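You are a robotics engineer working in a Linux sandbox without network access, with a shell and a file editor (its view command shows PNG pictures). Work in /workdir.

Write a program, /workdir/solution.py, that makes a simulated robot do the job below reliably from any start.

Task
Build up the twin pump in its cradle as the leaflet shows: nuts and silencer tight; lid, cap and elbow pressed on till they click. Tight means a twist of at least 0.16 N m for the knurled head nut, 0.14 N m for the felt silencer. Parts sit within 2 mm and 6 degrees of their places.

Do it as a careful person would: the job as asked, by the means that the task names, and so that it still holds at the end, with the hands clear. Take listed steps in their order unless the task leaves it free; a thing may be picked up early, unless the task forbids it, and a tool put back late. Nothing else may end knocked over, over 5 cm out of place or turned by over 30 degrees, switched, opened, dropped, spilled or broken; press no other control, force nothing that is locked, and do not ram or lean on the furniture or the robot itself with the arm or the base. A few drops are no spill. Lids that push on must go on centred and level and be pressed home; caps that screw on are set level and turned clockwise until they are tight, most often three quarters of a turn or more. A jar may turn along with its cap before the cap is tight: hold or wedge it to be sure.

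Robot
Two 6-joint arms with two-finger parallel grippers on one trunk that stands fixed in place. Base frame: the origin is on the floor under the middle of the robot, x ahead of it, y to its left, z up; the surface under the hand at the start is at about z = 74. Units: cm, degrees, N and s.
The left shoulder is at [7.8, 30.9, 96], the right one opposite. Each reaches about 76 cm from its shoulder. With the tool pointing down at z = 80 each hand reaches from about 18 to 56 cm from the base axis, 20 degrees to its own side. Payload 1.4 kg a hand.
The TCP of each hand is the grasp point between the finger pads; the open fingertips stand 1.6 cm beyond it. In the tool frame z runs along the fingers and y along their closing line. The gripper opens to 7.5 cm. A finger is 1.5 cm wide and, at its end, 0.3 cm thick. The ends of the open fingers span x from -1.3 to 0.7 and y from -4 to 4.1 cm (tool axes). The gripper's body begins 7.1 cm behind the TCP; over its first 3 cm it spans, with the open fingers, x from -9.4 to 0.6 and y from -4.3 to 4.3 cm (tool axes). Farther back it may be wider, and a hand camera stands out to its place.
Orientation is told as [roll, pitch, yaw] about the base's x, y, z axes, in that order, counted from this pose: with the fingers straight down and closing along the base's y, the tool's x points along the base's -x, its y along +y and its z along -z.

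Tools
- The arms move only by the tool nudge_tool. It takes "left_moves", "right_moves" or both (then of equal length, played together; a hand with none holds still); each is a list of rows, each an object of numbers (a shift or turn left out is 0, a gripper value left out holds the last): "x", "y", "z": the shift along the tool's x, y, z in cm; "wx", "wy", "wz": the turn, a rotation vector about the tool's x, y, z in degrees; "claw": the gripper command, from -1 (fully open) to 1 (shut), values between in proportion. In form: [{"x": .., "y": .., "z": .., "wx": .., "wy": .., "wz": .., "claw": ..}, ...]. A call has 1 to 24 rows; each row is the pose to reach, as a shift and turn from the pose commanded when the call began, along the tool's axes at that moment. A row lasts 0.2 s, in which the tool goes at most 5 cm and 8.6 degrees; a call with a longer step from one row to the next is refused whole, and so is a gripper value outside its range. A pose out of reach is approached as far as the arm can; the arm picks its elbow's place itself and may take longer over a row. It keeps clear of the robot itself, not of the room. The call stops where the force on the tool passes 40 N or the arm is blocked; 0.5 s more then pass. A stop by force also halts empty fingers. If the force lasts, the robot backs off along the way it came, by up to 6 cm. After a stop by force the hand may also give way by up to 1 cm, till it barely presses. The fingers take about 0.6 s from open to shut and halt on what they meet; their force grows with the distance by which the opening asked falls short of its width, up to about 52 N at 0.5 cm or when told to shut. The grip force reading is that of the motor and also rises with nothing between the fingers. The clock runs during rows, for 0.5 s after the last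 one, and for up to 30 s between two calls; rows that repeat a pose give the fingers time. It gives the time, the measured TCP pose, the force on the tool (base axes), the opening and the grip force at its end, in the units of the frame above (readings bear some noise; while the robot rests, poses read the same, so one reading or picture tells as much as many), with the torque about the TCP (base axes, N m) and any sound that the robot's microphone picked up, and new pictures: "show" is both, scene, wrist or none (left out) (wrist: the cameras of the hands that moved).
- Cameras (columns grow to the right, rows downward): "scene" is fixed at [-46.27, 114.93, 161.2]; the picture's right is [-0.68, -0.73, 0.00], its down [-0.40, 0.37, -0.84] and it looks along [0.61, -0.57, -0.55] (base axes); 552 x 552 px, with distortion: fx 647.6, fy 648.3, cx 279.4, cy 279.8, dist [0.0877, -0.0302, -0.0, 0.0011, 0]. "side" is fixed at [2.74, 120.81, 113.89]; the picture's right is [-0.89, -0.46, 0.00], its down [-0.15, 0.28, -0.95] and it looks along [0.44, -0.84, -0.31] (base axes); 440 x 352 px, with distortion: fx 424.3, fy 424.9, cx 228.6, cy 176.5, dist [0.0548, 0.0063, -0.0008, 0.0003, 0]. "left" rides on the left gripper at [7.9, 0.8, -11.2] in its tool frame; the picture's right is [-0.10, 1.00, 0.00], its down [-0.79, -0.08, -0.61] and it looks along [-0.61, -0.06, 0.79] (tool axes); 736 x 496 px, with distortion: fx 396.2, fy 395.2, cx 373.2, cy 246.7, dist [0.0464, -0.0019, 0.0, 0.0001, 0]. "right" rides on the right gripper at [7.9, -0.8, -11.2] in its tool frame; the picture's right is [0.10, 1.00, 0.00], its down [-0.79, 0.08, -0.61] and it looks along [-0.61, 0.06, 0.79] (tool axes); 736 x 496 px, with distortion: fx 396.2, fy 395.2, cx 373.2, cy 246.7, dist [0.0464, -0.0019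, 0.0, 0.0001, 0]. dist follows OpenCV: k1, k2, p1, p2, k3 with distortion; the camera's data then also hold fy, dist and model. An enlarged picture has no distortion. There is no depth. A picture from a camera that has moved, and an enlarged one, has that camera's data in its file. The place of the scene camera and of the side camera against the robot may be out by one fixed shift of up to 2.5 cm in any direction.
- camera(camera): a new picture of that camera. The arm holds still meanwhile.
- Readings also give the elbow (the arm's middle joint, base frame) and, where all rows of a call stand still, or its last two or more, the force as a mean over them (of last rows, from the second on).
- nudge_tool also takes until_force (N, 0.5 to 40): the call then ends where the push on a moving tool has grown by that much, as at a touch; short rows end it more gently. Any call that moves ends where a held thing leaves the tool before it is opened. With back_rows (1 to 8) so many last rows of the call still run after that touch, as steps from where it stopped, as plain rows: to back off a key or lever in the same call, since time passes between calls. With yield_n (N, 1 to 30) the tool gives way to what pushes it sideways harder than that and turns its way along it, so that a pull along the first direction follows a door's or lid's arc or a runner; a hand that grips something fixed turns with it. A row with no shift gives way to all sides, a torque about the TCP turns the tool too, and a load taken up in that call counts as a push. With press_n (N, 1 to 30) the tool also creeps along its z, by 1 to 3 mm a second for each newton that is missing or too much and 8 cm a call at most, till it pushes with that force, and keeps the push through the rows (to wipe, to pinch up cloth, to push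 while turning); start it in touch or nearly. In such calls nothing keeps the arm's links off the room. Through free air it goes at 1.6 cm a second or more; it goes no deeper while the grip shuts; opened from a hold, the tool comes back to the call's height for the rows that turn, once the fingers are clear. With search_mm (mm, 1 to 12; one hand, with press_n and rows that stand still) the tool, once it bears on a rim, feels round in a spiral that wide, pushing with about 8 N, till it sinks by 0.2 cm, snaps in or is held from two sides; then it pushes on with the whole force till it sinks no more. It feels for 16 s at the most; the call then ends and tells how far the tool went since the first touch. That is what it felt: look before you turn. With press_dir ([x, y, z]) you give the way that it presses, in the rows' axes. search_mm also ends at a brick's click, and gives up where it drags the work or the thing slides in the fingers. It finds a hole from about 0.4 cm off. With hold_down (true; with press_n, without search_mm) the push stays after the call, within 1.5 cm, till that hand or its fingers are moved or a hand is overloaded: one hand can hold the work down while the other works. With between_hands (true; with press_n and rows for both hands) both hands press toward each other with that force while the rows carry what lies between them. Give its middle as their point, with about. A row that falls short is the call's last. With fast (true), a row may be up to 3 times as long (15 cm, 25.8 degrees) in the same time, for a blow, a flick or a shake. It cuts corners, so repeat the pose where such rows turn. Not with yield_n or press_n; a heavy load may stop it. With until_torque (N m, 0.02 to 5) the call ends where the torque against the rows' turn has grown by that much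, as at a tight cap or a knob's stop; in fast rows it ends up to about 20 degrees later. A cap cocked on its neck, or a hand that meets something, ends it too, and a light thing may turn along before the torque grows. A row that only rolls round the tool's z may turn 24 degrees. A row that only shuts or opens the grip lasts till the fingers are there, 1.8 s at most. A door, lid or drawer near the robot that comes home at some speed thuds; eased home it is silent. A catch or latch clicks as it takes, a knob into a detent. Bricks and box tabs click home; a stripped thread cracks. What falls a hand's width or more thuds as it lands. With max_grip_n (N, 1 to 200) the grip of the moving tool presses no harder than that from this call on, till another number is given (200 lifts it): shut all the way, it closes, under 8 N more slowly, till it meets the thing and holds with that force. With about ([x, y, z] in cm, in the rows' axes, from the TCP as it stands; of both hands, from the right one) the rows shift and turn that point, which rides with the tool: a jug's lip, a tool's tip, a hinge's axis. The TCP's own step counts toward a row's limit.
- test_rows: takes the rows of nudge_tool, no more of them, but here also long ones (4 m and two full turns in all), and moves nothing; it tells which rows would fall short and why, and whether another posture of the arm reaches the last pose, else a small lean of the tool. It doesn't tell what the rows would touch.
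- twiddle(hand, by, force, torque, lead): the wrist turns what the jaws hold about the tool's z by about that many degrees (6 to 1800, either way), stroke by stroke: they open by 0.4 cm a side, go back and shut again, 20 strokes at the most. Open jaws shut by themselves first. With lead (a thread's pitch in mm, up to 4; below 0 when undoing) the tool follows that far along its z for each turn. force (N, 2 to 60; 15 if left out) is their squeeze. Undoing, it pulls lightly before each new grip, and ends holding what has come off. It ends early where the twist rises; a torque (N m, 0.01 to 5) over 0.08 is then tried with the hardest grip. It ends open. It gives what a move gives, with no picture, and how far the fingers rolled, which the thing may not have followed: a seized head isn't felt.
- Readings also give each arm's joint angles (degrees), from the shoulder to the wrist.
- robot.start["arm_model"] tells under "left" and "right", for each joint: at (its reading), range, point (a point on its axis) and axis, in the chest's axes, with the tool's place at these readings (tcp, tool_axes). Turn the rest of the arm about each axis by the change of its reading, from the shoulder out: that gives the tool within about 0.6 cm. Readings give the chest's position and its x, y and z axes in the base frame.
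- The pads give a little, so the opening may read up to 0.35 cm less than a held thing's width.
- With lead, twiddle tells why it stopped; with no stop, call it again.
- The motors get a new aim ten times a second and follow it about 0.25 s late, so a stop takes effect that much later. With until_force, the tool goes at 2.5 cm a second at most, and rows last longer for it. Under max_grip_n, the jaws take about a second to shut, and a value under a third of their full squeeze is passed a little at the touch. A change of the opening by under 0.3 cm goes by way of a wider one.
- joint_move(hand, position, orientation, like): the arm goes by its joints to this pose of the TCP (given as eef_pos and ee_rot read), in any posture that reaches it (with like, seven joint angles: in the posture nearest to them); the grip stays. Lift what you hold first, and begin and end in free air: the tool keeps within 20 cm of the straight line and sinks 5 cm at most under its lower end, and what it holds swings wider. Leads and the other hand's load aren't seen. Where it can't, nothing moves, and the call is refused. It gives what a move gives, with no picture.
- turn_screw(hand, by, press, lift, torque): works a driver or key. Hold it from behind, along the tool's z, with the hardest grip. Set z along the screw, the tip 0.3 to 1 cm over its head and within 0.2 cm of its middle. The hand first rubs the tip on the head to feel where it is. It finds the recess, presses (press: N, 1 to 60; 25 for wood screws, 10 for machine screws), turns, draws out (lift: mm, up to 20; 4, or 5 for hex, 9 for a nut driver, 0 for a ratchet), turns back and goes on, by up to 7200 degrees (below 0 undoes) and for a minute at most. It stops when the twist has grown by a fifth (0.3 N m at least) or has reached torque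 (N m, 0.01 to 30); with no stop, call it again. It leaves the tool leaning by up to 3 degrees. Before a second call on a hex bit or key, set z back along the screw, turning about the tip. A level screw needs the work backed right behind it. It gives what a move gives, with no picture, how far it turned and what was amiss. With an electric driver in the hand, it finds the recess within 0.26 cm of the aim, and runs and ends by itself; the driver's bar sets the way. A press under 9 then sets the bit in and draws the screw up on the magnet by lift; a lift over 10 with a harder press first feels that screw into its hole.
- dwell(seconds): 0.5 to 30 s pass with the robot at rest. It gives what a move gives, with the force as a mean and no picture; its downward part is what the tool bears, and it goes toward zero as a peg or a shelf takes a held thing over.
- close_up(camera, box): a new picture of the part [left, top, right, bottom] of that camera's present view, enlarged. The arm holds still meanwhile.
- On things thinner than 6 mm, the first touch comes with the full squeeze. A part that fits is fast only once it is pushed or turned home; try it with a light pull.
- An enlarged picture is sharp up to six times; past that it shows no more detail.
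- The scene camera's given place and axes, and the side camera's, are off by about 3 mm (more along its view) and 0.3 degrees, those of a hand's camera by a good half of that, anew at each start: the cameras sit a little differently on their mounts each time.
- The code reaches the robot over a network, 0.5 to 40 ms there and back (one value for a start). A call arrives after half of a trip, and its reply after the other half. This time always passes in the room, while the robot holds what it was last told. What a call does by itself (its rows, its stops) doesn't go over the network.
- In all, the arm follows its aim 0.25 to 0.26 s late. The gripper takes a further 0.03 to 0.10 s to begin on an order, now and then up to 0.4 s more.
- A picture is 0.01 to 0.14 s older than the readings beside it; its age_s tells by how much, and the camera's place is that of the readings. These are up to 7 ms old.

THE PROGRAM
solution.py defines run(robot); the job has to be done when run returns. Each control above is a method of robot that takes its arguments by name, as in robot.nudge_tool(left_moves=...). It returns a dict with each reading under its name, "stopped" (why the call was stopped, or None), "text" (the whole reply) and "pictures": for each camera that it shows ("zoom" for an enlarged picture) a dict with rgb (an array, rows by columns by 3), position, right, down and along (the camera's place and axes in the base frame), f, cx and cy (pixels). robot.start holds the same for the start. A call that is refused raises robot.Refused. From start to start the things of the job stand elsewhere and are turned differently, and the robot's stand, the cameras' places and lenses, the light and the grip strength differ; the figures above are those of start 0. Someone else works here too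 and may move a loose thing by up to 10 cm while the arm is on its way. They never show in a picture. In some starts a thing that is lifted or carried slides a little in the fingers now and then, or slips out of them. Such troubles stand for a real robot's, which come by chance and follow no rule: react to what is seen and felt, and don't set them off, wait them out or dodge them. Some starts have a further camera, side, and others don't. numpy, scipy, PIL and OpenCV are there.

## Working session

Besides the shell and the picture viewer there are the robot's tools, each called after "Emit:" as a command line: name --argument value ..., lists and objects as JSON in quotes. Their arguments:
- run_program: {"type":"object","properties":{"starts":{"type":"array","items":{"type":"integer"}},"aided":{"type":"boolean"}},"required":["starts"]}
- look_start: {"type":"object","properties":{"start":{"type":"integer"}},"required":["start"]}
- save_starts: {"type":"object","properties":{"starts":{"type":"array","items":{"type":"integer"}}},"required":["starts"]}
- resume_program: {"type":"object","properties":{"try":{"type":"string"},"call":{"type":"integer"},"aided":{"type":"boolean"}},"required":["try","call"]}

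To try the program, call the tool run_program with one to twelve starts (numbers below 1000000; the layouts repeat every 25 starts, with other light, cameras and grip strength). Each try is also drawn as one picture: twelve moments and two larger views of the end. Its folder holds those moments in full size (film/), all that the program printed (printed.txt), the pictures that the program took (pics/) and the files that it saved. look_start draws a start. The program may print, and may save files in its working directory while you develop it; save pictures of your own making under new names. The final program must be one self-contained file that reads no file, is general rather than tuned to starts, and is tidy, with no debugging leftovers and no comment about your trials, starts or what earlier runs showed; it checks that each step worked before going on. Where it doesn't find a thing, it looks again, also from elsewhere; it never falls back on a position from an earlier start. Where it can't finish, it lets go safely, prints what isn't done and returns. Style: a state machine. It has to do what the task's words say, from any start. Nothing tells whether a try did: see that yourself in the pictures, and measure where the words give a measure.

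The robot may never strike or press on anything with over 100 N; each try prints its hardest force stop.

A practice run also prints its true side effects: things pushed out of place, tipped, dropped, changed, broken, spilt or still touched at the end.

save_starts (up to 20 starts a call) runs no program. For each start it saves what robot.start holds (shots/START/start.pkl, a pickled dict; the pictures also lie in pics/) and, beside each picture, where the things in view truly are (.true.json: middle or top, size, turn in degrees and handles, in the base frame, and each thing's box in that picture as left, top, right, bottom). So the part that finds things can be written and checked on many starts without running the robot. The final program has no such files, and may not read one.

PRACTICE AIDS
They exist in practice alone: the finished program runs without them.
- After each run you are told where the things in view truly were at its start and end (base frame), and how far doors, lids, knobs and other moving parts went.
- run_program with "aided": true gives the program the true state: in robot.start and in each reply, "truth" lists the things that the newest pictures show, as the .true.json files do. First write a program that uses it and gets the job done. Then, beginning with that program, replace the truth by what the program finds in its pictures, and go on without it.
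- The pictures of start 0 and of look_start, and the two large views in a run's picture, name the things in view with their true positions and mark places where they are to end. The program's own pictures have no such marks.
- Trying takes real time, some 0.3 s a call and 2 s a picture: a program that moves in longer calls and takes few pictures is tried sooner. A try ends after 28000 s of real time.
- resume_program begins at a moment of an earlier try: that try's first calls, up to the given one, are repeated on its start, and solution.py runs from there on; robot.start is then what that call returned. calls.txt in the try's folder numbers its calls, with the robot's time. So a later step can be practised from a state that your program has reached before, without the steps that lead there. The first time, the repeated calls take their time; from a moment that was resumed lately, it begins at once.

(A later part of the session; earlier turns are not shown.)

```bash
cd /workdir && cat dev.py replay.py; cat tools/lg.sh tools/st.sh tools/build.sh tools/freeze.sh; cat tools/ed.py
```

```text
"""dev wrapper: logs, checkpoints, overlays. solution.py = `from dev import *` + settings while developing"""
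from load import *
import load, traceback, io
class Tap:
    def __init__(s,robot,count=0): s.r=robot; s.start=robot.start; s.Refused=robot.Refused; s.n=count; s.t=robot.start['time_s']; s.texts=open('texts.txt','w'); s.truth=None
    def __getattr__(s,name):
        def f(**kw):
            try: o=getattr(s.r,name)(**kw)
            finally: s.n+=1
            s.t=o.get('time_s',s.t); s.truth=o.get('truth') or s.truth
            if name not in('camera','close_up'): s.texts.write('#%d %s %s\n%s\n'%(s.n,name,{k:(len(v) if 'moves' in k else v) for k,v in kw.items()},o['text'])); s.texts.flush()
            return o
        return f
TAP=[None]; LOG=[None]
def log(*a):
    LOG[0].write('%4d %6.1f '%(TAP[0].n,TAP[0].t)+' '.join(np.array2string(x,precision=2,suppress_small=True,max_line_width=200) if isinstance(x,np.ndarray) else '%.2f'%x if isinstance(x,float) else str(x) for x in a)+'\n'); LOG[0].flush()
class P(pickle.Pickler):
    def persistent_id(s,o):
        if isinstance(o,Tap): return 'robot'
        if isinstance(o,Kind): return 'kind:'+o.name
        if o is load.HOLDER: return 'HOLDER'
        if o is load.STAND: return 'STAND'
class U(pickle.Unpickler):
    def persistent_load(s,i): return TAP[0] if i=='robot' else [k for k in KINDS if k.name==i[5:]][0] if i.startswith('kind') else getattr(load,i)
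def wrapm(cls,name,after):
    old=getattr(cls,name)
    def new(s,*a,**k):
        r=old(s,*a,**k); after(s,r,*a,**k); return r
    setattr(cls,name,new)
NAMES={id(k.shape):k.name for k in KINDS}; QUIET=[0]
def fit_log(f,r,*a,**k):
    if QUIET[0] or not TAP[0]: return
    n=NAMES.get(id(f.shape),'pump' if len(f.shape.solids)>5 else 'other'); log('   fit',n,f.score,f.count,f.offset)
    os.makedirs('ov',exist_ok=True); cv2.imwrite('ov/%04d_%s.jpg'%(TAP[0].n,n.replace(' ','_')),overlay(f)[...,::-1],[1,85])
wrapm(Fit,'run',fit_log)
_scan=Bench.scan
def scan(s,*a):
    QUIET[0]=1
    try: _scan(s,*a)
    finally: QUIET[0]=0
    if TAP[0]: log('   scan',len(s.loose),'sure',sum(p.belief>1 for p in s.loose),[(p.kind.name,p.place[:2].round().tolist()) for p in s.loose if p.belief<2 and TAP[0].n>80][:3])
Bench.scan=scan
wrapm(Arm,'settle',lambda s,r,goal,point=(0,0,0),*a,**k: log('   settle',r,s.miss(goal,point)))
wrapm(Arm,'grip',lambda s,r,w,*a,**k: log('   grip',float(w),'->',s.width,r[s.side+'_finger_force']))
def rel(s):
    if s.part is None: return (s.tool@[0,0,1.5,1])[:3]
    T=inverse(s.gauge.pump)@s.tool@s.hold; return np.r_[T[:3,3],turn_of(T@pose(yaw=-yaw_of(T)))[:2],yaw_of(T)]
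wrapm(Hand,'sink',lambda s,r,d,*a: log('   sink',float(d),float(r),rel(s),s.force,s.clicks))
wrapm(Arm,'bear',lambda s,r,f,*a: log('   bear',f,rel(s),s.force,s.clicks))
def st(h,tag):
    r=h.reply; T=inverse(h.gauge.pump)@h.tool
    lag=h.aim-h.joints-h.sag; J=h.rates(h.TIPS); Jm=np.r_[J[:3]*np.degrees(1)/100,J[3:]]
    W=np.linalg.solve(Jm.T,lag*h.STIFFNESS)
    log(tag,(T@[0,0,1.5,1])[:3],'yaw %.1f'%(yaw_of(T@pose(rotation=DOWNWARD))),'lag',lag,'W',W[[0,1,2,5]],'tq %.2f'%r[h.side+'_ft_torque'][2],'F',h.force,'w %.2f'%h.width,(r['stopped'] or '')[:60],r['text'].partition('heard:')[2][:20].split('\n')[0])
wrapm(Hand,'swing',lambda s,r,*a,**k: st(s,'   swing'))
wrapm(Hand,'see_hold',lambda s,r,*a: log('   hold',step_of(inverse(s.grasp.hold)@s.hold)))
_creep=Arm.creep
def creep(s,goal,point,scales,*a,**k):
    m=s.miss(goal,point); ch=s.best_change(m,point,scales); j=s.joints.copy(); a0=s.aim.copy(); _creep(s,goal,point,scales,*a,**k)
    with open('creep.txt','a') as f: f.write(json.dumps([TAP[0].n,s.side]+[x.round(3).tolist() for x in (m,ch,j,a0,s.aim,s.joints,s.miss(goal,point))])+'\n')
Arm.creep=creep
wrapm(Hand,'see_part',lambda s,r,p,d: log('   see',r,p.place,yaw_of(p.pose),'tips',carry(s.tool,s.TIPS)) if d==0.5 or not r else None)
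wrapm(Hand,'see_seated',lambda s,r,p,*a: log('   seated',r,p.place,tilt_of(p.pose)))
wrapm(Arm,'regain',lambda s,r: log('   regain',s.astray,s.aim-s.joints))
def describe(job):
    p=job.plan
    if job.state=='approach' and p: return '%s %s at %s tilt %s cost %.1f -> %s'%(p.hand.side,p.part.kind.name,p.part.place[:2].round(1),p.grasp.tilt if p.grasp else '',p.cost,'seat' if p.then=='bring' else 'drag %s dip %.1f'%(p.target[:2].round(1),p.grasp.depth) if p.then=='drag' else p.target[:2,3].round(1))
    return ''
class Bug(Exception): pass
def log_truth(job):
    T=TAP[0].truth; T=T.get('things',T) if isinstance(T,dict) else T
    if T: json.dump(T,open('ck/%d.truth.json'%TAP[0].n,'w'),default=lambda x:np.asarray(x).tolist())
def retest(job,plan):
    log('RETEST'); keep=job.plan; job.plan=plan; job.bench.fitted.remove(plan.part)
    try: job.screw(); job.fitter.see_seated(plan.part)
    except Trouble as t: log('RETEST failed',t); job.fitter.back_off()
    job.bench.fitted.append(plan.part); job.plan=keep; log('RETEST end')
RETEST=[False]
def dev_run(robot,resume=None,setup=None,until=None):
    """resume=(try folder, call)"""
    TAP[0]=Tap(robot,resume[1] if resume else 0); LOG[0]=open('log.txt','w'); os.makedirs('ck',exist_ok=True)
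    if resume:
        job=U(open('/workdir/runs/%s/ck/%d.pkl'%resume,'rb')).load()
    else: job=Job(TAP[0])
    if setup: setup(job)
    t0=time.process_time(); nuts=[]
    while job.state:
        for h in job.hands: h.lens._slopes=h.lens._distances=h.lens._colours=None; h.lens.rgb=None; h.reply={k:v for k,v in h.reply.items() if k!='pictures'}
        P(open('ck/%d.pkl'%TAP[0].n,'wb')).dump(job)
        if until and until(job) or os.path.exists('/workdir/STOP') or os.path.exists('STOP'): break
        log(job.state.upper(),job.steps[0].kind.name if job.steps else '',describe(job),'cpu %.0f'%(time.process_time()-t0))
        n=len(job.bench.fitted)
        job.mishaps=(Trouble,robot.Refused,Bug)
        try: job.advance()
        except Exception:
            traceback.print_exc(limit=-3); log(traceback.format_exc()); job.troubles+=3; job.broken_off=job.state; job.state='recover' if job.troubles<=8 and job.state!='give_up' else None
        if job.state in('recover','give_up'): log('TROUBLE',job.broken_off)
        if len(job.bench.fitted)>n: p=job.bench.fitted[-1]; log('FITTED',p.kind.name,np.r_[p.place,turn_of(p.pose@pose(yaw=-yaw_of(p.pose)))[:2],yaw_of(p.pose)]); log_truth(job)
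        if len(job.bench.fitted)>n and p.kind is NUT:
            nuts.append(job.plan)
            if RETEST[0] and len(nuts)%2==0: retest(job,nuts[-2])
    print('fitted',len(job.bench.fitted),'pump',job.bench.gauge.pump[:3,3] if job.bench.leaflets is not None else '')
    return job
"""offline: job=at(run,call) -> state of last checkpoint with the joints of that call; view,hand=pic(job,run,call)"""
from dev import *
import re, dev
from PIL import Image
import __main__
class Refused(Exception): pass
__main__.Refused=Refused
def folder(run): return glob.glob('/workdir/runs/%s*'%run)[0]
def at(run,call):
    d=folder(run); n=max(k for k in (int(os.path.basename(f)[:-4]) for f in glob.glob(d+'/ck/*.pkl')) if k<=call)
    job=U(open('%s/ck/%d.pkl'%(d,n),'rb')).load(); last=None
    for b in open(d+'/texts.txt').read().split('\n#'):
        k=int(re.match(r'#?(\d+)',b).group(1))
        if k>call: break
        if k>n: last=b
    if last:
        for h in job.hands:
            g=lambda name: json.loads(re.search(r'%s_%s: (.*)'%(h.side,name),last).group(1))
            try:
                j=h.joints.copy(); h.take({h.side+'_'+k:g(k) for k in('eef_pos','ee_rot','width','wrist_force')})
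                if np.abs(h.joints-j).max()>0.2: h.aim=h.joints.copy()
            except AttributeError: pass
    return job
def files(run):
    d=folder(run); cs=[int(l.split()[0]) for l in open(d+'/calls.txt') if re.search('camera|close_up',l)]
    return dict(zip(cs,sorted((f for f in glob.glob(d+'/pics/*.png') if '/000_' not in f),key=lambda f:int(os.path.basename(f).split('_')[0]))))
def pic(job,run,call):
    f=files(run)[call]; p=json.load(open(f[:-3]+'json')); p['rgb']=np.array(Image.open(f).convert('RGB'))
    v=View(p); return v,min(job.hands,key=lambda h:norm(h.camera[:3,3]-p['position']))
def calls(run,a,b,what='left|right|zoom'):
    return [c for c,f in files(run).items() if a<=c<=b and re.search(what,os.path.basename(f))]
def crop(view,camera,point,half=60,img=None):
    c=view.project(carry(inverse(camera),np.array([point],float)))[0].astype(int); I=np.pad(view.rgb if img is None else img,((300,300),(300,300),(0,0)))
    c=c.clip(-200,view.size+200)+300; return I[c[1]-half:c[1]+half,c[0]-half:c[0]+half]
#!/bin/bash
# short view of a run's log: lg.sh RUN [from [to]]
R=$(ls -d /workdir/runs/$1* | head -1); cat $R/printed.txt
awk -v a=${2:-0} -v b=${3:-99999} '$1>=a && $1<=b' $R/log.txt | grep -vE "settle True|   grip|   fit (cap|lid|slee|valve|reed|gask|black|silv|nut|elb|sil|pipe)[a-z ]* (0\.[89]|1\.0)|fit pump 0\.[89]|CHOOSE|RELEASE|CHECK" | sed -E 's/ +/ /g; s/cpu [0-9]+//; s/^ ?([0-9]+) [0-9.]+ /\1 /; s/\[ /[/g' | cut -c1-260
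#!/bin/bash
# states only: st.sh RUN from to [extra regex]
R=$(ls -d /workdir/runs/$1* | head -1)
awk -v a=${2:-0} -v b=${3:-99999} '$1>=a && $1<=b' $R/log.txt | grep -E "APPROACH|TROUBLE|FITTED|DRAG|INSPECT|RETAKE|SET_DOWN|see False|seated False${4:+|$4}" | sed -E 's/ +/ /g; s/cpu [0-9]+//; s/^ ?([0-9]+) [0-9.]+ /\1 /; s/\[ /[/g; s/APPROACH [a-z ]*(left|right)/AP \1/' | cut -c1-${W:-150}
#!/bin/sh
# builds the self-contained program into $1 (default solution.py)
cd /workdir
./py - "$@" <<'PY'
import glob,sys,re
parts=[open(f).read().strip('\n') for f in sorted(glob.glob('/workdir/src/*.py'))]
text='\n\n\n'.join(parts)+'\n'
text=re.sub(r'\n{4,}','\n\n\n',text)
out=sys.argv[1] if len(sys.argv)>1 else 'solution.py'
compile(text,out,'exec'); open(out,'w').write(text); print(out,len(text.split('\n')),'lines')
PY
#!/bin/bash
# freezes src for a dev batch and writes the dev stub
cd /workdir; rm -rf frozen STOP; cp -r src frozen
cat > solution.py <<'P'
import os, sys
sys.path[:0] = ['/workdir/scratch', '/workdir']
os.environ['SRC'] = '/workdir/frozen'
from dev import *


def run(robot):
    dev_run(robot)
P
import re
def sub(f,a,b):
    s=open(f).read(); assert s.count(a)==1,(f,a[:60],s.count(a)); open(f,'w').write(s.replace(a,b))
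```

```bash
cd /workdir && cat src/d_arm.py src/e_route.py
```

```text
# ---------------------------------------------------------------- the arms

class Chain:
    """The links of one arm. All methods take any number of postures at once."""

    UPPER, FORE, BEND, WRIST, HAND, ASIDE = 26.4, 25.23, 13.77, 7.39, 16.64, 4.39
    LOW = np.array([-148.0, -88.0, BEND + 11, -88.0, 2.0, -118.0])
    HIGH = np.array([173.0, 118.0, 175.0, 88.0, 178.0, 118.0])

    def __init__(self, side):
        self.sign = 1.0 if side == "right" else -1.0
        self.foot = np.array([6.0, -30.0 * self.sign, 96.0])

    def forward(self, joints):
        """The places and the axes of the joints, and the tool's pose."""
        swing, lift, elbow, nod, sway, roll = np.radians(np.moveaxis(np.asarray(joints, float), -1, 0))[..., None]
        out = np.cos(swing) * [1, 0, 0] + np.sin(swing) * [0, self.sign, 0]
        across = np.cross(UP, out)

        def lean(angle):
            return np.sin(angle) * out + np.cos(angle) * UP
        pitch = lift + elbow + nod
        shoulder = self.foot + 2 * out
        middle = shoulder + self.UPPER * lean(lift)
        wrist = middle + self.FORE * lean(lift + elbow - np.radians(self.BEND))
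        knuckle = wrist + self.WRIST * lean(pitch)
        z = lean(pitch) * np.sin(sway) + across * self.sign * np.cos(sway)
        flat = lean(pitch + np.pi / 2)
        x = flat * np.cos(roll) + np.cross(z, flat) * self.sign * np.sin(roll)
        tool = np.zeros(z.shape[:-1] + (4, 4))
        tool[..., :3, :] = np.stack([x, np.cross(z, x), z, knuckle + self.HAND * z + self.ASIDE * x], -1)
        tool[..., 3, 3] = 1
        places = np.stack([shoulder - 2 * out, shoulder, middle, wrist, knuckle, knuckle], -2)
        axes = np.stack([self.sign * np.cross(out, across), across, across, across, self.sign * flat, self.sign * z], -2)
        return places, axes, tool

    def tool(self, joints):
        return self.forward(joints)[2]

    def solve(self, tool):
        """The joint angles for a pose of the tool; out of reach, the elbow is straight."""
        x, z = tool[..., :3, 0], tool[..., :3, 2]
        knuckle = tool[..., :3, 3] - self.HAND * z - self.ASIDE * x - self.foot
        out = unit(knuckle * [1, 1, 0])
        pitch = np.arctan2((z * out).sum(-1), z[..., 2]) % (2 * np.pi)
        sway = np.arcsin(np.clip((z * np.cross(UP, out)).sum(-1), -1, 1))
        far = (knuckle * out).sum(-1) - 2 - self.WRIST * np.sin(pitch)
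        high = knuckle[..., 2] - self.WRIST * np.cos(pitch)
        fold = (far ** 2 + high ** 2 - self.UPPER ** 2 - self.FORE ** 2) / (2 * self.UPPER * self.FORE)
        fold = np.arccos(np.clip(fold, -1, 1))
        lift = np.arctan2(far, high) - np.arctan2(self.FORE * np.sin(fold), self.UPPER + self.FORE * np.cos(fold))
        elbow = fold + np.radians(self.BEND)
        flat = out * np.cos(pitch)[..., None] - UP * np.sin(pitch)[..., None]
        roll = np.arctan2((x * np.cross(z, flat)).sum(-1), (x * flat).sum(-1))
        return np.degrees(np.stack([self.sign * np.arctan2(out[..., 1], out[..., 0]), lift, elbow, pitch - lift - elbow,
                                    np.pi / 2 - self.sign * sway, self.sign * roll], -1))

    def slack(self, joints):
        """Degrees left to the nearest joint limit."""
        return np.minimum(joints - self.LOW, self.HIGH - joints).min(-1)

    def rates(self, joints, point):
        """How a point that rides with the tool shifts and turns for each joint's degree, in base axes."""
        places, axes, _ = self.forward(joints)
        return np.r_[np.radians(np.cross(axes, point - places)).T, axes.T]

    def torques(self, joints):
        """The torque of the arm's weight on each joint, in N m."""
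        places, axes, tool = self.forward(joints)
        hand = tool[..., :3, :] @ [-2, 0, -12, 1]
        masses = ((places[..., 1:3, :].mean(-2), 1.0, 2), (places[..., 2:4, :].mean(-2), 1.0, 3),
                  (places[..., 4, :], 0.6, 4), (hand, 0.7, 6))
        return sum((np.cross(where[..., None, :] - places, -0.098 * mass * UP) * axes).sum(-1) * (np.arange(6) < count)
                   for where, mass, count in masses)


class Gauge:
    """Kalman filter of how the true arms differ from their readings, and of where the pump stands.

    Per arm it holds the joints' zero errors and their give under load, a step of the arm's foot,
    a step of the tool, and a further step of the tool that holds only near the present posture.
    """

    ZERO, GIVE, FOOT, TOOL, LOCAL = (slice(6 * k, 6 * k + 6) for k in range(5))
    PUMP = slice(60, 66)
    LOCAL_DOUBT = np.array([0.06, 0.06, 0.06, 0.2, 0.2, 0.2])

    def __init__(self):
        doubt = np.r_[[2.6] * 6, 0.01, 0.12, 0.25, 0.5, 0.5, 0.4, 0.15, 0.15, 0.15, 0.3, 0.6, 0.2,
                      0.08, 0.08, 0.12, 0.25, 0.25, 0.25, self.LOCAL_DOUBT]
        state = np.zeros(30)
        state[self.GIVE] = 0.0, 0.03, 0.1, 0.6, 1.0, 0.4
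        self.state = np.r_[state, state, np.zeros(6)]
        self.doubt = np.diag(np.r_[doubt, doubt, np.full(6, 1e-3)] ** 2)
        self.pump_origin = None

    @property
    def pump(self):
        return self.pump_origin @ step(self.state[self.PUMP])

    def place_pump(self, where):
        self.pump_origin = where
        self.state[self.PUMP] = 0
        self.doubt[self.PUMP, :] = self.doubt[:, self.PUMP] = 0
        self.doubt[self.PUMP, self.PUMP] = spread([2, 2, 0.06], [0.1, 0.1, 4])

    def learn(self, rows, total, offset, left):
        """Takes in a result `offset` with covariance `left`, where `total` was its covariance beforehand."""
        gain = self.doubt @ rows.T @ np.linalg.inv(total)
        self.state += gain @ offset
        self.doubt -= gain @ (total - left) @ gain.T
        self.doubt = (self.doubt + self.doubt.T) / 2

    def fade(self, first, keep):
        """Lets the local step of the arm whose states begin at `first` fade after a move."""
        local = np.arange(first + self.LOCAL.start, first + self.LOCAL.stop)
        self.state[local] *= keep
        self.doubt[local, :] *= keep
        self.doubt[:, local] *= keep
        self.doubt[local, local] += (1 - keep ** 2) * self.LOCAL_DOUBT ** 2


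class Arm:
    """One arm: its readings, its true pose, and moves that allow for the friction in its joints."""

    OPEN = 7.5
    TIPS = np.array([0.0, 0.0, 1.5])
    FRICTION = np.array([0.22, 0.72, 0.52, 0.5, 0.5, 0.38])
    PLAY = np.array([0.15, 0.03, 0.0, 0.0, 0.08, 0.03])
    JERK = np.array([0.08, 0.14, 0.14, 0.14, 0.08, 0.12])
    SAG = np.array([0.5, 1.4, 1.3, 1.5, 3.0, 2.0])
    STIFFNESS = np.radians([80, 80, 80, 10, 10, 10])
    SUBSETS = np.array(list(itertools.product((0.0, 1.0), repeat=6)))

    def __init__(self, robot, side, gauge):
        self.robot, self.side, self.gauge = robot, side, gauge
        self.chain = Chain(side)
        self.first = 0 if side == "left" else 30
        self.mount = camera_mount(side)
        self.friction, self.sag = self.FRICTION.copy(), np.zeros(6)
        self.joints, self.clicks = None, 0
        self.take(robot.start)
        self.aim, self.astray = self.joints.copy(), True
        # The joints' errors are known to all but cancel at the fingertips.
        posture = np.array([0.0, 26.0, 94.0, 60.0, 90.0, 0.0])
        rows = self.sensitivity(posture)[:3]
        miss = step_of(inverse(self.true(posture)) @ shifted(self.chain.tool(posture), -0.4 * UP))[:3]
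        total, noise = rows @ gauge.doubt @ rows.T, 0.3 ** 2 * np.eye(3)
        share = total @ np.linalg.inv(total + noise)
        gauge.learn(rows, total, share @ miss, share @ noise)

    # -- readings and true poses

    def take(self, reply):
        turned = Rotation.from_euler("xyz", reply[self.side + "_ee_rot"], degrees=True).as_matrix()
        joints = self.chain.solve(pose(reply[self.side + "_eef_pos"], turned @ DOWNWARD))
        if self.joints is not None:
            self.gauge.fade(self.first, 0.98 * np.exp(-norm(joints - self.joints) / 25))
        self.joints = joints
        self.width = float(reply[self.side + "_width"])
        self.force = np.array(reply[self.side + "_wrist_force"], float)
        self.reply = reply
        heard = reply.get("text", "").partition("heard:")[2]
        self.clicks += "snap" in heard or "click" in heard

    def errors(self, part):
        return self.gauge.state[self.first:self.first + 30][part]

    def foot_step(self):
        foot = pose(self.chain.foot)
        return foot @ step(self.errors(Gauge.FOOT)) @ inverse(foot)

    def bend(self, joints):
        return self.errors(Gauge.ZERO) + self.errors(Gauge.GIVE) * self.chain.torques(joints)

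    def true(self, joints):
        """The tool's true pose at these readings."""
        return self.foot_step() @ self.chain.tool(joints + self.bend(joints)) @ step(
            self.errors(Gauge.TOOL) + self.errors(Gauge.LOCAL))

    def joints_for(self, tool):
        """The readings at which the tool truly has this pose."""
        links = self.chain.solve(inverse(self.foot_step()) @ tool @ inverse(
            step(self.errors(Gauge.TOOL) + self.errors(Gauge.LOCAL))))
        return links - self.bend(links - self.errors(Gauge.ZERO))

    def slack(self, joints):
        return np.minimum(self.chain.slack(joints), (joints + self.bend(joints))[..., 2] - Chain.LOW[2])

    @property
    def links(self):
        """The readings less the play in the gears."""
        return self.joints - self.PLAY * np.clip((self.aim - self.joints) / 0.3, -1, 1)

    @property
    def tool(self):
        return self.true(self.links)

    @property
    def camera(self):
        return self.tool @ self.mount

    def sensitivity(self, joints):
        """How the tool's true pose, as a step in its own frame, changes with the gauge's states."""
        tool = self.true(joints)
        rates = np.kron(np.eye(2), tool[:3, :3].T) @ self.chain.rates(joints + self.bend(joints), tool[:3, 3])
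        rows = np.zeros((6, len(self.gauge.state)))
        rows[:, self.first:self.first + 30] = np.c_[
            rates, rates * self.chain.torques(joints), adjoint(inverse(tool) @ pose(self.chain.foot)), np.eye(6), np.eye(6)]
        return rows

    # -- moves

    def claw(self, width):
        return float(np.clip(1 - 2 * width / self.OPEN, -1, 1))

    def send(self, aims, width=None, **options):
        """Plays these joint aims as rows of one call."""
        back = inverse(self.chain.tool(self.aim))
        rows = [dict(zip(("x", "y", "z", "wx", "wy", "wz"), map(float, step_of(back @ tool))))
                for tool in self.chain.tool(np.array(aims))]
        if width is not None:
            rows = [dict(row, claw=self.claw(width)) for row in rows]
        self.take(self.robot.nudge_tool(**{self.side + "_moves": rows}, **options))
        self.aim = np.array(aims[-1])
        if self.reply["stopped"] or "out of reach" in self.reply["text"] or np.abs(self.aim - self.joints).max() > 14:
            self.aim, self.astray = self.joints.copy(), True
        return self.reply

    def leads(self, way):
        """How far the aims must run ahead for the joints to move this way against their friction."""
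        return np.where(way == 0, self.aim - self.joints, self.sag + way * self.friction)

    def learn_leads(self, way):
        """Takes note of how far the joints lag after they have moved this way in free air."""
        miss = self.aim - self.joints - self.leads(way)
        usual = miss.clip(-0.4, 0.4)
        self.sag = np.clip(self.sag + 0.15 * usual + 0.7 * (miss - usual).clip(-self.SAG / 2, self.SAG / 2), -self.SAG, self.SAG)
        self.astray = self.astray or (np.abs(self.sag) >= self.SAG).any()
        self.friction = np.clip(self.friction + 0.06 * usual * way, 0.5 * self.FRICTION, 1.6 * self.FRICTION)

    def strain(self, force, point, joints):
        """How far the aims must lie beyond the joints for a point of the tool to push with this force."""
        rates = self.chain.rates(joints, carry(self.chain.tool(joints), point))
        return np.degrees(rates[:3].T @ force) / 100 / self.STIFFNESS

    def follow(self, path, pace=4.0, push=None, **options):
        """Moves through these readings, gently at both ends, at `pace` cm a row at most. False if stopped.

        With `push`, the fingertips bear down with so many newtons all along.
        """
        path, stride = np.r_[[self.joints], path], 3 if options.get("fast") else 1
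        tools = self.chain.tool(path)
        shifts = np.linalg.norm(np.diff(tools[:, :3, 3], axis=0), axis=1)
        turns = Rotation.from_matrix(tools[:-1, :3, :3].transpose(0, 2, 1) @ tools[1:, :3, :3]).magnitude()
        swings = np.abs(np.diff(path[:, :3], axis=0)).max(1)
        needs = [shifts / pace, np.degrees(turns) / min(1.7 * pace + 1, 7.5 * stride), swings / min(1.5 + 2 * pace, 8)]
        run = np.r_[0, np.cumsum(np.max(needs, 0) + 1e-6)]
        ease = 2.5 if path[-1, 2] < 70 and run[-1] > 1.5 else 1.0
        count = int(np.ceil(run[-1] + (1 + ease) / 2))
        speeds = np.minimum(np.minimum(np.arange(count) + 0.5, (np.arange(count)[::-1] + 0.5) / ease), 1.0)
        marks = np.r_[0, np.cumsum(speeds)] * run[-1] / speeds.sum()
        stations = np.stack([np.interp(marks, run, column) for column in path.T], 1)
        aims, turning, change = [], stations[0], np.zeros(6)
        idle = self.aim - self.joints if push is None else self.sag
        for station in stations[1:]:
            moved = np.abs(station - turning) > 0.08
            change = np.where(moved, np.where((station - turning) * change > 0, change, 0) + station - turning, change)
            turning = np.where(moved, station, turning)
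            aims.append(station + np.where(change == 0, idle, self.leads(np.sign(change)))
                        + self.strain(-(push or 0) * UP, self.TIPS, station))
        while len(aims):
            rows = self.short_rows(aims, stride)
            aims = rows[24:]
            if self.send(rows[:24], **options)["stopped"]:
                return False
        if push is None and run[-1] > 3:
            self.learn_leads(np.sign(change) * (np.abs(change) > 1))
        return True

    def short_rows(self, aims, stride=1):
        """Keeps the aims short of a straight elbow, and splits rows that would be refused as too long."""
        rows, pending = [self.aim], list(np.maximum(aims, Chain.LOW - 1.5)[::-1])
        while pending:
            move = step_of(inverse(self.chain.tool(rows[-1])) @ self.chain.tool(pending[-1]))
            if max(norm(move[:3]) / 4.8, norm(move[3:]) / 8.4) > stride:
                pending.append((rows[-1] + pending[-1]) / 2)
            else:
                rows.append(pending.pop())
        return rows[1:]

    def glide(self, goal, pace=1.5, **options):
        """Moves the tool straight to a true pose. False if it was stopped."""
        return self.follow(self.joints_for(between(self.tool, goal)), pace, **options)

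    def eased(self, tools):
        """The readings along these poses, as far as they go, with the tool leaning outward where the arm needs it."""
        across = np.cross(unit((tools[0, :3, 3] - self.chain.foot) * [1, 1, 0]), UP) @ tools[0, :3, :3]
        joints = self.joints_for(tools[:, None] @ np.array([swung(self.TIPS, lean * across) for lean in range(25)]))
        fits = self.slack(joints) > min(self.slack(self.joints) - 0.3, 1.0)
        count = max(np.argmin(np.r_[fits.any(1), False]), 1)
        return joints[np.arange(count), np.maximum.accumulate(fits.argmax(1))[:count]]

    def miss(self, goal, point):
        """What is left to go, in base axes, at a point of the tool."""
        tool = self.tool
        return np.r_[carry(goal, point) - carry(tool, point), turn_of(goal[:3, :3] @ tool[:3, :3].T)]

    def rates(self, point):
        return self.chain.rates(self.joints, carry(self.chain.tool(self.joints), point))

    def best_change(self, miss, point, scales):
        """The change of the joints that best removes the miss, sparing joints whose jerks would do more harm."""
        rates = self.rates(point) / scales[:, None]
        used = rates * self.SUBSETS[:, None, :]
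        changes = np.linalg.solve(used.transpose(0, 2, 1) @ used + 0.02 * np.eye(6),
                                  (used.transpose(0, 2, 1) @ (miss / scales))[..., None])[..., 0]
        costs = ((changes @ rates.T - miss / scales) ** 2).sum(1) + self.SUBSETS @ ((self.JERK * rates) ** 2).sum(0)
        return changes[np.argmin(costs[1:]) + 1]

    def creep(self, goal, point, scales):
        """One small move toward a true pose, in free air."""
        change = self.best_change(self.miss(goal, point), point, scales)
        before, way = self.joints, np.sign(change)
        aim = self.links + change + self.leads(way) + self.PLAY * way
        aim = np.where(way * (aim - self.aim) < np.abs(change) * 0.6, self.aim + 0.6 * change, aim)
        self.send(self.short_rows([np.where(way == 0, self.aim, aim)]))
        self.learn_leads(way * (way * (self.joints - before) > 0.25))

    def settle(self, goal, point=(0, 0, 0), across=0.06, along=0.12, angle=1.0, tries=8):
        """Brings a point of the tool to its place in free air, within these bounds. True if it got there."""
        scales = np.array([across, across, along, angle, angle, 0.7 * angle])
        for attempt in range(tries + 1):
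            miss = self.miss(goal, point) / scales
            if max(norm(miss[:2]), abs(miss[2]), norm(miss[3:])) < 1 + 0.08 * attempt:
                return True
            if attempt < tries:
                self.creep(goal, point, scales)
        return False

    def bear(self, force, point):
        """Makes a point of the tool push with this force, in base axes, from where it is."""
        aim = self.joints + self.sag + self.strain(force, point, self.joints)
        self.send(self.short_rows([(self.aim + aim) / 2, aim]))

    def relax(self):
        self.bear(np.zeros(3), self.TIPS)

    def grip(self, width, rows=1, **options):
        return self.send([self.aim] * rows, width, **options)

    def regain(self):
        """Makes the aim known again after the robot has moved it by itself. Needs free air."""
        aim = self.chain.tool(self.aim)
        angles = Rotation.from_matrix(aim[:3, :3] @ DOWNWARD).as_euler("xyz", degrees=True)
        with contextlib.suppress(self.robot.Refused):
            self.take(self.robot.joint_move(hand=self.side, position=aim[:3, 3].tolist(), orientation=angles.tolist(),
                                            like=list(self.reply[self.side + "_joint angles"])))
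            self.astray, self.sag = False, np.zeros(6)

    # -- pictures

    def picture(self):
        return View(self.robot.camera(camera=self.side)["pictures"][self.side])

    def close_up(self, lens, points, sharpness=55.0):
        """An enlarged picture of these points of the camera's frame, with at most so many pixels to the cm."""
        pixels = lens.project(points).clip(0, lens.size - 1)
        least = lens.focal[0] / (sharpness * points[:, 2].mean())
        size = np.clip(max((np.ptp(pixels, axis=0) / lens.size).max() * 1.1, least), 0.17, 1) * lens.size
        corner = np.clip((pixels.min(0) + pixels.max(0) - size) / 2, 0, lens.size - size)
        box = [int(value) for value in np.r_[corner, corner + size]]
        return View(self.robot.close_up(camera=self.side, box=box)["pictures"]["zoom"])


# ---------------------------------------------------------------- room to move

class Space:
    """The room that an arm has among obstacles, with a given opening and load."""

    ROOMY, HIGH = 1.7, 7.8

    def __init__(self, arm, obstacles, width, load=None):
        self.arm, self.obstacles = arm, obstacles
        self.hand = self.centres, self.radii = hand_balls(arm.side, width)
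        self.low = self.centres[:, 2] > -0.5
        if load is not None:
            self.centres = np.r_[self.centres, load]
            self.radii = np.r_[self.radii, np.zeros(len(load))]
            self.low = np.r_[self.low, np.ones(len(load), bool)]

    def gaps(self, joints, enough=ROOMY, graze=0.0):
        """The narrowest gap at each posture. Fingertips and load may come `graze` nearer to the table."""
        return np.minimum(*self.room(joints, enough, graze))

    def room(self, joints, enough=ROOMY, graze=0.0):
        """For each posture, the gap to the obstacles and the height over the table."""
        tools = self.arm.true(joints)
        centres = self.centres @ tools[:, :3, :3].transpose(0, 2, 1) + tools[:, None, :3, 3]
        places, axes, _ = self.arm.chain.forward(joints)
        motor = -self.arm.chain.sign * axes[:, 4]
        links = [places[:, 2] + share * (places[:, 3] - places[:, 2]) for share in (0.3, 0.5, 0.7, 0.85, 1.0)]
        links += [places[:, 3:5].mean(1), places[:, 4] + 3.5 * motor, places[:, 4] + 6.5 * motor]
        centres = np.concatenate([centres, np.stack(links, 1)], 1)
        radii = np.r_[self.radii, np.full(len(links), 4.6)]
        above = centres[..., 2] - radii - TABLE + graze * np.r_[self.low, np.zeros(len(links))]
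        gaps = np.minimum(self.obstacles.gaps(centres, radii, enough).min(1), self.own_gaps(joints, enough))
        return gaps, above.min(1)

    def own_gaps(self, joints, enough):
        """How near the hand comes to the trunk and to its own arm, by the readings, as the robot itself judges it."""
        (centres, radii), (places, _, tools) = self.hand, self.arm.chain.forward(joints)
        centres = centres @ tools[:, :3, :3].transpose(0, 2, 1) + tools[:, None, :3, 3]
        upper, offsets = unit(places[:, 2:3] - places[:, 1:2]), centres - places[:, 1:2]
        along = (offsets * upper).sum(2, keepdims=True).clip(0, Chain.UPPER)
        gaps = [np.linalg.norm(offsets - along * upper, axis=2) - radii - 5.5,
                np.linalg.norm((centres - self.arm.chain.foot)[..., :2], axis=2) - radii - 6.6,
                TRUNK.gaps(centres, radii, enough + 0.9) - 0.9]
        return np.min(gaps, (0, 2))

    def route(self, start, goal):
        """Readings along a clear way between two postures, or None."""
        ends = np.array([start, goal])
        end_gaps, end_heights = self.room(ends)
        end_places = self.arm.chain.tool(ends)[:, :3, 3]
        if end_gaps[1] < -0.4 or self.arm.slack(goal) < -1.5:
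            return None

        def leg(a, b):
            count = int(np.abs((b - a) * [1.0, 1.0, 0.8, 0.5, 0.4, 0.3]).max() / 1.2) + 1
            return a + np.outer(np.arange(1, count + 1) / count, b - a)

        def clear(joints):
            away = np.linalg.norm(self.arm.chain.tool(joints)[:, None, :3, 3] - end_places, axis=2)
            gaps, heights = self.room(joints)
            roomy = gaps >= np.minimum((end_gaps - 0.15 + 0.15 * away).min(1), self.ROOMY - 0.2)
            high = heights >= np.minimum((end_heights - 0.5 + 0.25 * away).min(1), self.HIGH)
            return roomy & high & (self.arm.slack(joints) > min(self.arm.slack(ends).min() - 0.1, 0))

        if clear(leg(start, goal)).all():
            return leg(start, goal)
        random = np.random.default_rng(0)
        for count, wander in ((60, 1.0), (150, 1.6)):
            nodes = start + np.outer(random.uniform(-0.5, 1.5, count).clip(0, 1), goal - start)
            change = random.normal(size=(count, 6)) * [4, 0, 9, 6, 4, 8] * wander
            change[:, 1] = -random.uniform(2, 32 * wander, count)
            change[:, 3] -= change[:, 1] * random.uniform(0.3, 1, count) + change[:, 2]
            nodes = nodes + change
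            raised = np.array([shifted(tool, UP * rise) for tool in self.arm.true(ends) for rise in (2, 4, 7, 11, 16)])
            nodes = np.r_[self.arm.joints_for(raised), nodes]
            nodes = nodes[self.arm.slack(nodes) > 3]
            nodes = np.r_[ends, nodes[clear(nodes)]]
            lengths = np.linalg.norm((nodes[:, None] - nodes) * [1.0, 1.0, 0.8, 0.5, 0.4, 0.3], axis=2) + 4
            lengths[0, 1] = lengths[1, 0] = np.inf
            checked = set()
            for _ in range(4 * count):
                total, before = dijkstra(np.where(np.isfinite(lengths), lengths, 0), indices=1, return_predecessors=True)
                if not np.isfinite(total[0]):
                    break
                stops = [0]
                while stops[-1] != 1:
                    stops.append(before[stops[-1]])
                for a, b in zip(stops, stops[1:]):
                    if (a, b) not in checked and not clear(leg(nodes[a], nodes[b])).all():
                        lengths[a, b] = lengths[b, a] = np.inf
                        break
                    checked.add((a, b))
                else:
                    return np.concatenate([leg(nodes[a], nodes[b]) for a, b in zip(stops, stops[1:])])
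        return None
```

```bash
cd /workdir && tools/lg.sh 029_start148 1248 1330 | cut -c1-220 | tail -60
```

```text
fitted 13 pump [41.94 21.43 74.29]
1248 seated True [3.39 6.01 17.59] 0.63
1251 swing [3.28 5.68 17.96] yaw -119.0 lag [0.2 1.85 -0.12 0.96 0.69 -0.47] W [12.18 -0.88 0.93 -0.34] tq 0.09 F [3.3 0. 5. ] w 1.93 
1252 bear [0. 0. 0.] [45.18 27.1 92.3 ] [-1.4 0.5 -2.7] 2
1254 swing [3.17 6.22 18.33] yaw 105.3 lag [-0.23 1.16 -0.73 0.41 -0.4 0.5 ] W [13.36 -0.7 4.09 0.25] tq -0.11 F [-7.9 1.1 -2.4] w 3.51 
1255 seated True [3.37 6.01 17.52] 0.65
1259 swing [3.22 5.68 17.65] yaw -119.0 lag [0.07 1.65 -0.38 1.07 0.33 -0.69] W [13.35 -0.41 2.28 -0.38] tq 0.07 F [-6.4 0.8 0.3] w 1.97 
1260 bear [0. 0. 0.] [45.15 27.16 92. ] [-2. -0.2 -2.1] 2
1262 swing [3.37 6.28 18.29] yaw 105.6 lag [-0.21 1.1 -0.6 0.62 -0.55 0.33] W [12.01 -0.58 3.53 0.22] tq -0.09 F [-2.7 0. -1.9] w 3.61 
1263 seated True [3.39 6.01 17.47] 0.69
1268 swing [3.24 5.66 17.82] yaw -119.2 lag [-0. 1.78 -0.11 0.84 0.22 -0.62] W [11.72 -0.17 0.77 -0.33] tq 0.12 F [-9. 0.8 -0.2] w 1.93 
1269 bear [0. 0. 0.] [45.2 27.17 92.21] [0.7 -0.8 0. ] 2
1271 swing [3.3 6.5 18.23] yaw 105.8 lag [0.03 0.96 -0.45 0.34 -0.32 0.51] W [9.73 -1.24 2.53 0.21] tq -0.05 F [-8.4 0.5 -2.5] w 3.54 
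1272 seated True [3.39 6.03 17.41] 0.71
1276 swing [3.24 5.87 17.71] yaw -117.0 lag [0.07 1.35 0.4 0.65 0.65 -2.23] W [4.73 0.65 -1.93 -0.52] tq 0.39 F [-12.9 1. -0.3] w 1.97 
1277 swing [3.33 5.74 17.7 ] yaw -119.1 lag [0.1 1.47 0.21 0.95 0.59 -2.27] W [7.17 0.48 -0.79 -0.57] tq 0.32 F [2.7 -0.2 5. ] w 1.97 
1278 swing [3.25 5.87 17.7 ] yaw -120.9 lag [-0.04 1.58 0.06 0.93 0.59 -2.36] W [9.2 0.97 -0.03 -0.62] tq 0.41 F [-3.5 -1.1 1.6] w 1.97 
1279 swing [3.3 5.66 17.82] yaw -121.5 lag [-0.1 0.35 0.32 -0.2 0.04 -0.15] W [-0.73 0.44 -1.86 -0.01] tq 0.26 F [9.7 -0.9 3.4] w 1.97 
1280 swing [3.26 5.66 17.82] yaw -121.6 lag [-0.1 0.35 0.32 -0.2 0.04 -0.15] W [-0.73 0.44 -1.86 -0.01] tq 0.22 F [10.3 0.3 2.8] w 1.97 
1281 swing [3.23 5.68 17.79] yaw -122.2 lag [-0.1 0.35 0.32 -0.2 0.04 -0.15] W [-0.73 0.45 -1.86 -0.01] tq 0.25 F [2.1 0. -1. ] w 1.97 
1282 swing [3.24 5.67 17.79] yaw -122.3 lag [-0.1 0.35 0.32 -0.2 0.04 -0.15] W [-0.72 0.45 -1.86 -0.01] tq 0.26 F [6.3 1.5 1.9] w 1.97 
1283 swing [3.2 5.65 17.76] yaw -122.5 lag [-0.1 0.35 0.32 -0.2 0.04 -0.15] W [-0.73 0.45 -1.86 -0.02] tq 0.20 F [-4.2 2.4 -2.5] w 1.97 
1284 swing [3.19 5.64 17.75] yaw -122.7 lag [-0.1 0.35 0.32 -0.2 0.04 -0.15] W [-0.72 0.45 -1.86 -0.02] tq 0.17 F [0. 1.2 0.4] w 1.97 
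1285 swing [3.18 5.61 17.72] yaw -122.9 lag [-0.1 0.35 0.32 -0.2 0.04 -0.15] W [-0.72 0.45 -1.86 -0.02] tq 0.17 F [-2.6 2.5 0.2] w 1.97 
1286 swing [3.17 5.61 17.7 ] yaw -123.2 lag [-0.1 0.35 0.32 -0.2 0.04 -0.15] W [-0.72 0.46 -1.86 -0.02] tq 0.19 F [-9.6 2.6 0.2] w 1.97 
1287 swing [3.17 5.59 17.73] yaw -123.3 lag [-0.1 0.35 0.32 -0.2 0.04 -0.15] W [-0.73 0.46 -1.86 -0.02] tq 0.16 F [-3.9 1.8 -0.1] w 1.97 
1288 swing [3.16 5.57 17.72] yaw -123.4 lag [-0.1 0.35 0.32 -0.2 0.04 -0.15] W [-0.73 0.46 -1.86 -0.02] tq 0.13 F [-7.1 3.3 -0.9] w 1.97 
1289 swing [3.15 5.57 17.73] yaw -123.5 lag [-0.1 0.35 0.32 -0.2 0.04 -0.15] W [-0.73 0.46 -1.86 -0.02] tq 0.16 F [-7.9 3. -0.7] w 1.97 
1290 swing [3.16 5.55 17.72] yaw -123.4 lag [-0.1 0.35 0.32 -0.2 0.04 -0.15] W [-0.73 0.46 -1.86 -0.02] tq 0.11 F [-6.9 3. -0.6] w 1.97 
1291 bear [0. 0. 0.] [45.06 27.05 92.05] [-0.7 3.3 0.5] 2
1293 swing [5.92 6.6 18.81] yaw 106.3 lag [-0.33 0.95 0.4 4.07 -2.47 0.04] W [3.61 0.42 0.6 0.19] tq -0.13 F [2.6 2.7 -0.8] w 3.54 
1294 fit pump 0.60 296 [-0.52 -0.29 0.08 -0.25 0.44 -0.15]
1294 seated True [3.27 5.92 17.34] 0.94
1298 settle False [-0.41 -0.55 -1.33 -0.73 2.19 -0.67]
1301 swing [0.28 4.13 16.47] yaw -120.4 lag [-1.12 0.89 -2.28 -3.36 3.26 0.2 ] W [23.95 2.39 8.13 -0.5 ] tq 0.09 F [-11.8 1.3 -2.6] w 0.00 
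1302 bear [0. 0. 0.] [39.9 24.56 90.63] [-4. 1.3 -0.4] 2
1304 swing [0.65 4.73 17.56] yaw 103.2 lag [-1.1 0.87 -1.49 -2.86 2.26 0.81] W [17.07 2.17 5.33 -0. ] tq -0.14 F [1.3 0.8 -0.4] w 3.59 
1305 fit pump 0.08 208 [-0.02 0. 0.01 0.01 -0. 0.01]
1305 fit nut 0.02 31 [-0. -0.03 0.01 -0.01 0.02 -0. ]
1305 seated False [3.4 6. 17.34] 0.00
1305 TROUBLE screw
1305 RECOVER nut 
1306 bear [0. 0. 0.] [40.59 25.41 91.64] [-3.2 1.4 -1.4] 2
1309 bear [0. 0. 0.] [22.15 -51.99 100.53] [-4.7 3.2 -3.8] 0
1310 INSPECT nut 
1311 bear [0. 0. 0.] [39. 24.39 92.43] [4.8 0.2 0.6] 2
1316 regain False [-0.21 -0.84 0.55 -0.55 -0.15 -0.29]
1317 fit pump 0.03 277 [0.01 -0.08 -0.01 -0.08 0.01 0.01]
1317 fit nut 0.05 116 [-0.03 0.02 -0.29 0.29 0.31 0. ]
1317 seated False [3.4 6. 17.3] 0.00
1319 fit pump 0.16 674 [-0.1 0.07 -0.06 0.11 0.25 0.04]
1319 fit nut 0.04 116 [-0.04 -0.01 0.12 0.01 -0.24 -0.02]
1319 seated False [3.4 6. 17.3] 0.00
1322 fit pump 0.08 288 [0.11 -0.02 -0.01 0.05 -0.12 0.04]
1322 fit nut 0.04 116 [-0.02 0.01 -0.17 -0.11 -0.48 -0. ]
1322 seated False [3.4 6. 17.3] 0.00
1322 APPROACH nut left nut at [56.8 57. ] tilt 30 cost 2.0 -> seat 
1325 fit pump 0.00 0 [0. 0. 0. 0. 0. 0.]
1325 scan 6 sure 6 []
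1326 TAKE nut 
```

```bash
cd /workdir && awk '/^#1276 /,/^#1281 /' runs/029_start148/texts.txt | grep -vE "^right_|elbow|chest" | cut -c1-420
```

```text
#1276 nudge_tool {'left_moves': 8, 'fast': False, 'until_torque': 0.25}
time_s: 1611.3
left_eef_pos: [46.37, 27.12, 93.78]
left_ee_rot: [3.0, -12.4, -116.3]
left_wrist_force: [-12.9, 1.0, -0.3]
left_ft_torque: [-0.14, -0.35, 0.39]
left_width: 1.97
left_finger_force: 50.1
left_joint angles: [4.6, 28.1, 0.0, 77.8, 75.9, 77.4, -111.6]
left joints allow a turn about the tool's z of: [0.0, -240.0]
#1277 nudge_tool {'left_moves': 2, 'fast': False}
time_s: 1612.3
left_eef_pos: [46.46, 26.98, 93.77]
left_ee_rot: [3.2, -12.2, -118.4]
left_wrist_force: [2.7, -0.2, 5.0]
left_ft_torque: [-0.07, 0.23, 0.32]
left_width: 1.97
left_finger_force: 50.3
left_joint angles: [4.8, 28.1, 0.0, 77.8, 76.0, 77.5, -113.5]
left joints allow a turn about the tool's z of: [0.0, -240.0]
#1278 nudge_tool {'left_moves': 2, 'fast': False}
time_s: 1613.3
left_eef_pos: [46.4, 27.16, 93.77]
left_ee_rot: [3.1, -12.1, -120.1]
left_wrist_force: [-3.5, -1.1, 1.6]
left_ft_torque: [0.01, 0.28, 0.41]
left_width: 1.97
left_finger_force: 49.7
left_joint angles: [4.5, 28.1, 0.0, 77.8, 76.5, 77.7, -115.5]
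left joints allow a turn about the tool's z of: [0.0, -240.0]
#1279 nudge_tool {'left_moves': 2, 'fast': False}
time_s: 1614.3
left_eef_pos: [46.44, 26.94, 93.91]
left_ee_rot: [3.4, -12.0, -120.7]
left_wrist_force: [9.7, -0.9, 3.4]
left_ft_torque: [-0.02, 0.4, 0.26]
left_width: 1.97
left_finger_force: 49.8
left_joint angles: [4.8, 27.9, 0.0, 77.8, 76.4, 77.7, -115.8]
left hand out of reach, approached as far as the arm can: row 2 (row 2: joint 6 at its end (1 is at the shoulder); short by 0.9 cm and 2.0 degrees)
left joints allow a turn about the tool's z of: [0.0, -240.0]
#1280 nudge_tool {'left_moves': 2, 'fast': False}
time_s: 1615.0
left_eef_pos: [46.4, 26.94, 93.92]
left_ee_rot: [3.4, -11.9, -120.8]
left_wrist_force: [10.3, 0.3, 2.8]
left_ft_torque: [-0.05, 0.49, 0.22]
left_width: 1.97
left_finger_force: 49.8
left_joint angles: [4.8, 27.8, 0.0, 78.0, 76.4, 77.9, -115.9]
left hand out of reach, approached as far as the arm can: row 1 (row 1: joint 6 at its end (1 is at the shoulder); short by 0.6 cm and 2.0 degrees)
left joints allow a turn about the tool's z of: [0.0, -240.0]
#1281 nudge_tool {'left_moves': 2, 'fast': False}
```

```bash
cd /workdir && for r in runs/028_* runs/029_*; do echo $r $(grep -c "out of reach" $r/texts.txt) $(grep "out of reach" $r/texts.txt | sed -E 's/.*\(row [0-9]+: //; s/short by.*//' | sort | uniq -c | tr '\n' ' ' | cut -c1-200); done; ./py - <<'E'
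import pickle,glob
s=pickle.load(open(glob.glob('/workdir/shots/*/start.pkl')[0],'rb'))
print([ (j['range']) for j in s['arm_model']['left']['joints']] if 'joints' in s['arm_model']['left'] else s['arm_model']['left'])
E
```

```text
runs/028_start100 0
runs/028_start101 0
runs/028_start103 1 1 joint 4 at its end (1 is at the shoulder);
runs/028_start105 0
runs/028_start106 0
runs/028_start109 0
runs/028_start113 0
runs/028_start114 0
runs/028_start118 0
runs/028_start119 0
runs/028_start122 0
runs/028_start124 1 1 joint 4 at its end (1 is at the shoulder);
runs/029_start127 0
runs/029_start129 0
runs/029_start132 0
runs/029_start133 0
runs/029_start135 0
runs/029_start136 10 10 joint 6 at its end (1 is at the shoulder);
runs/029_start137 0
runs/029_start140 0
runs/029_start141 0
runs/029_start145 0
runs/029_start146 20 9 joint 4, 6 at its end (1 is at the shoulder); 11 joint 6 at its end (1 is at the shoulder);
runs/029_start148 14 2 joint 4 at its end (1 is at the shoulder); 12 joint 6 at its end (1 is at the shoulder);
{'at': [0.51, -5.78, 0.0, 102.82, 83.03, 90.46, 0.48], 'range': [[-148.0, 173.0], [-88.0, 118.0], [0.0, 0.0], [2.0, 175.0], [-88.0, 88.0], [2.0, 178.0], [-118.0, 118.0]], 'point': [[6.0, 30.0, -4.09], [8.0, 29.98, 0.0], [8.0, 29.98, 0.0], [5.34, 30.0, 26.27], [30.39, 29.78, 29.22], [34.33, 29.75, 21.81], [30.38, 29.81, 18.29]], 'axis': [[0.0, 0.0, -1.0], [0.009, 1.0, 0.0], [0.0, 0.0, 0.0], [0.009, 1.0, 0.0], [0.009, 1.0, 0.0], [1.0, -0.009, -0.0012], [0.0011, -0.0081, 1.0]], 'slides': [False, False, False, False, False, False, False], 'tcp': [25.96, 29.92, 5.19], 'tool_axes': [[-1.0, 0.0006, 0.0011], [0.0006, 1.0, 0.0081], [-0.0011, 0.0081, -1.0]]}
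```

```bash
cd /workdir && for s in 135 145 146; do echo == $s; W=130 tools/st.sh 029_start$s 0 99999 | grep -v FITTED | tail -12; tail -8 runs/029_start$s/printed.txt | cut -c1-150; done
```

```text
== 135
412 AP left valve plate at [55.8 27.8] tilt 10 cost 0.9 -> seat 
456 AP left reed valve at [29.2 44.9] tilt 0 cost 1.1 -> seat 
494 AP right reed valve at [19. 5.4] tilt -10 cost 3.1 -> [23.5 0.1] 
499 AP right reed valve at [19. 5.4] tilt -10 cost 4.6 -> [23.5 0.1] 
529 AP left reed valve at [23.5 -0.3] tilt 0 cost 0.8 -> seat 
536 see False [23.53 -0.2 74. ] -60.09 tips [23.52 -0.07 75.42]
536 TROUBLE take
541 AP left reed valve at [23.5 -0.2] tilt 0 cost 2.3 -> seat 
545 see False [23.53 -0.2 74. ] -60.09 tips [23.53 -0.12 82.75]
545 TROUBLE choose
575 TROUBLE choose
584 TROUBLE choose
the sleeve has slid in the fingers
take: the reed valve is no longer there
choose: no reed valve can be found and taken
choose: no reed valve can be found and taken
choose: no reed valve can be found and taken
Not done: reed valve, gasket, gasket, black head, silver head, nut, nut, nut, nut, elbow, silencer, pipe
fitted 8 pump [37.44 26.05 74.32]
== 145
748 AP right silver head at [37. -22.3] tilt 0 cost 1.0 -> [29.5 -7. ] 
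775 AP left silver head at [29.4 -6.6] tilt 10 cost 0.5 -> seat 
818 AP left nut at [54.1 13.9] tilt 10 cost 1.3 -> seat 
982 AP left nut at [50.8 -0.1] tilt 20 cost 1.6 -> seat 
1112 AP left nut at [38.2 72.6] tilt 20 cost 2.2 -> seat 
1264 AP left nut at [60.1 52.7] tilt 30 cost 2.2 -> seat 
1410 AP right elbow at [53. 6.4] tilt 30 cost 2.6 -> [39.5 3.1] 
1440 AP left elbow at [39. 3.2] tilt 0 cost 1.4 -> seat 
1446 see False [38.98 3.17 74. ] 140.54 tips [38.9 3.41 83.78]
1582 TROUBLE choose
1649 TROUBLE choose
1718 TROUBLE choose
choose: no elbow can be found and taken
choose: no elbow can be found and taken
choose: no elbow can be found and taken
Not done: elbow, silencer, pipe
fitted 17 pump [42.49 21.04 74.3 ]
== 146
1973 AP left elbow at [59.2 14.2] tilt -15 cost 2.3 -> [33.5 3. ] 
1978 see False [59.16 14.24 74. ] -5.22 tips [59.06 14.95 83.97]
2069 AP left elbow at [58.8 14.6] tilt 5 cost 2.1 -> [35.5 3. ] 
2074 see False [58.84 14.62 74. ] -5.74 tips [58.87 14.66 84.23]
2117 AP right elbow at [59.8 14.6] tilt 55 cost 6.9 -> [43.5 3. ] 
2123 see False [59.21 13.7 73.98] -3.86 tips [59.18 13.02 78.56]
2123 TROUBLE take
2128 AP left elbow at [59.2 13.7] tilt 20 cost 2.4 -> [37.5 3. ] 
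2133 see False [59.21 13.7 74. ] -3.86 tips [58.81 15. 84.35]
2176 AP left elbow at [59.7 15.8] tilt -20 cost 2.5 -> [41.5 39. ] 
2180 see False [59.75 15.75 74. ] -4.52 tips [59.38 16.26 84.08]
2309 TROUBLE choose
take: the elbow is no longer there
choose: no elbow can be found and taken
choose: no elbow can be found and taken
take: the elbow is no longer there
choose: no elbow can be found and taken
Not done: elbow, silencer, pipe
fitted 17 pump [42.8  21.04 74.32]
```

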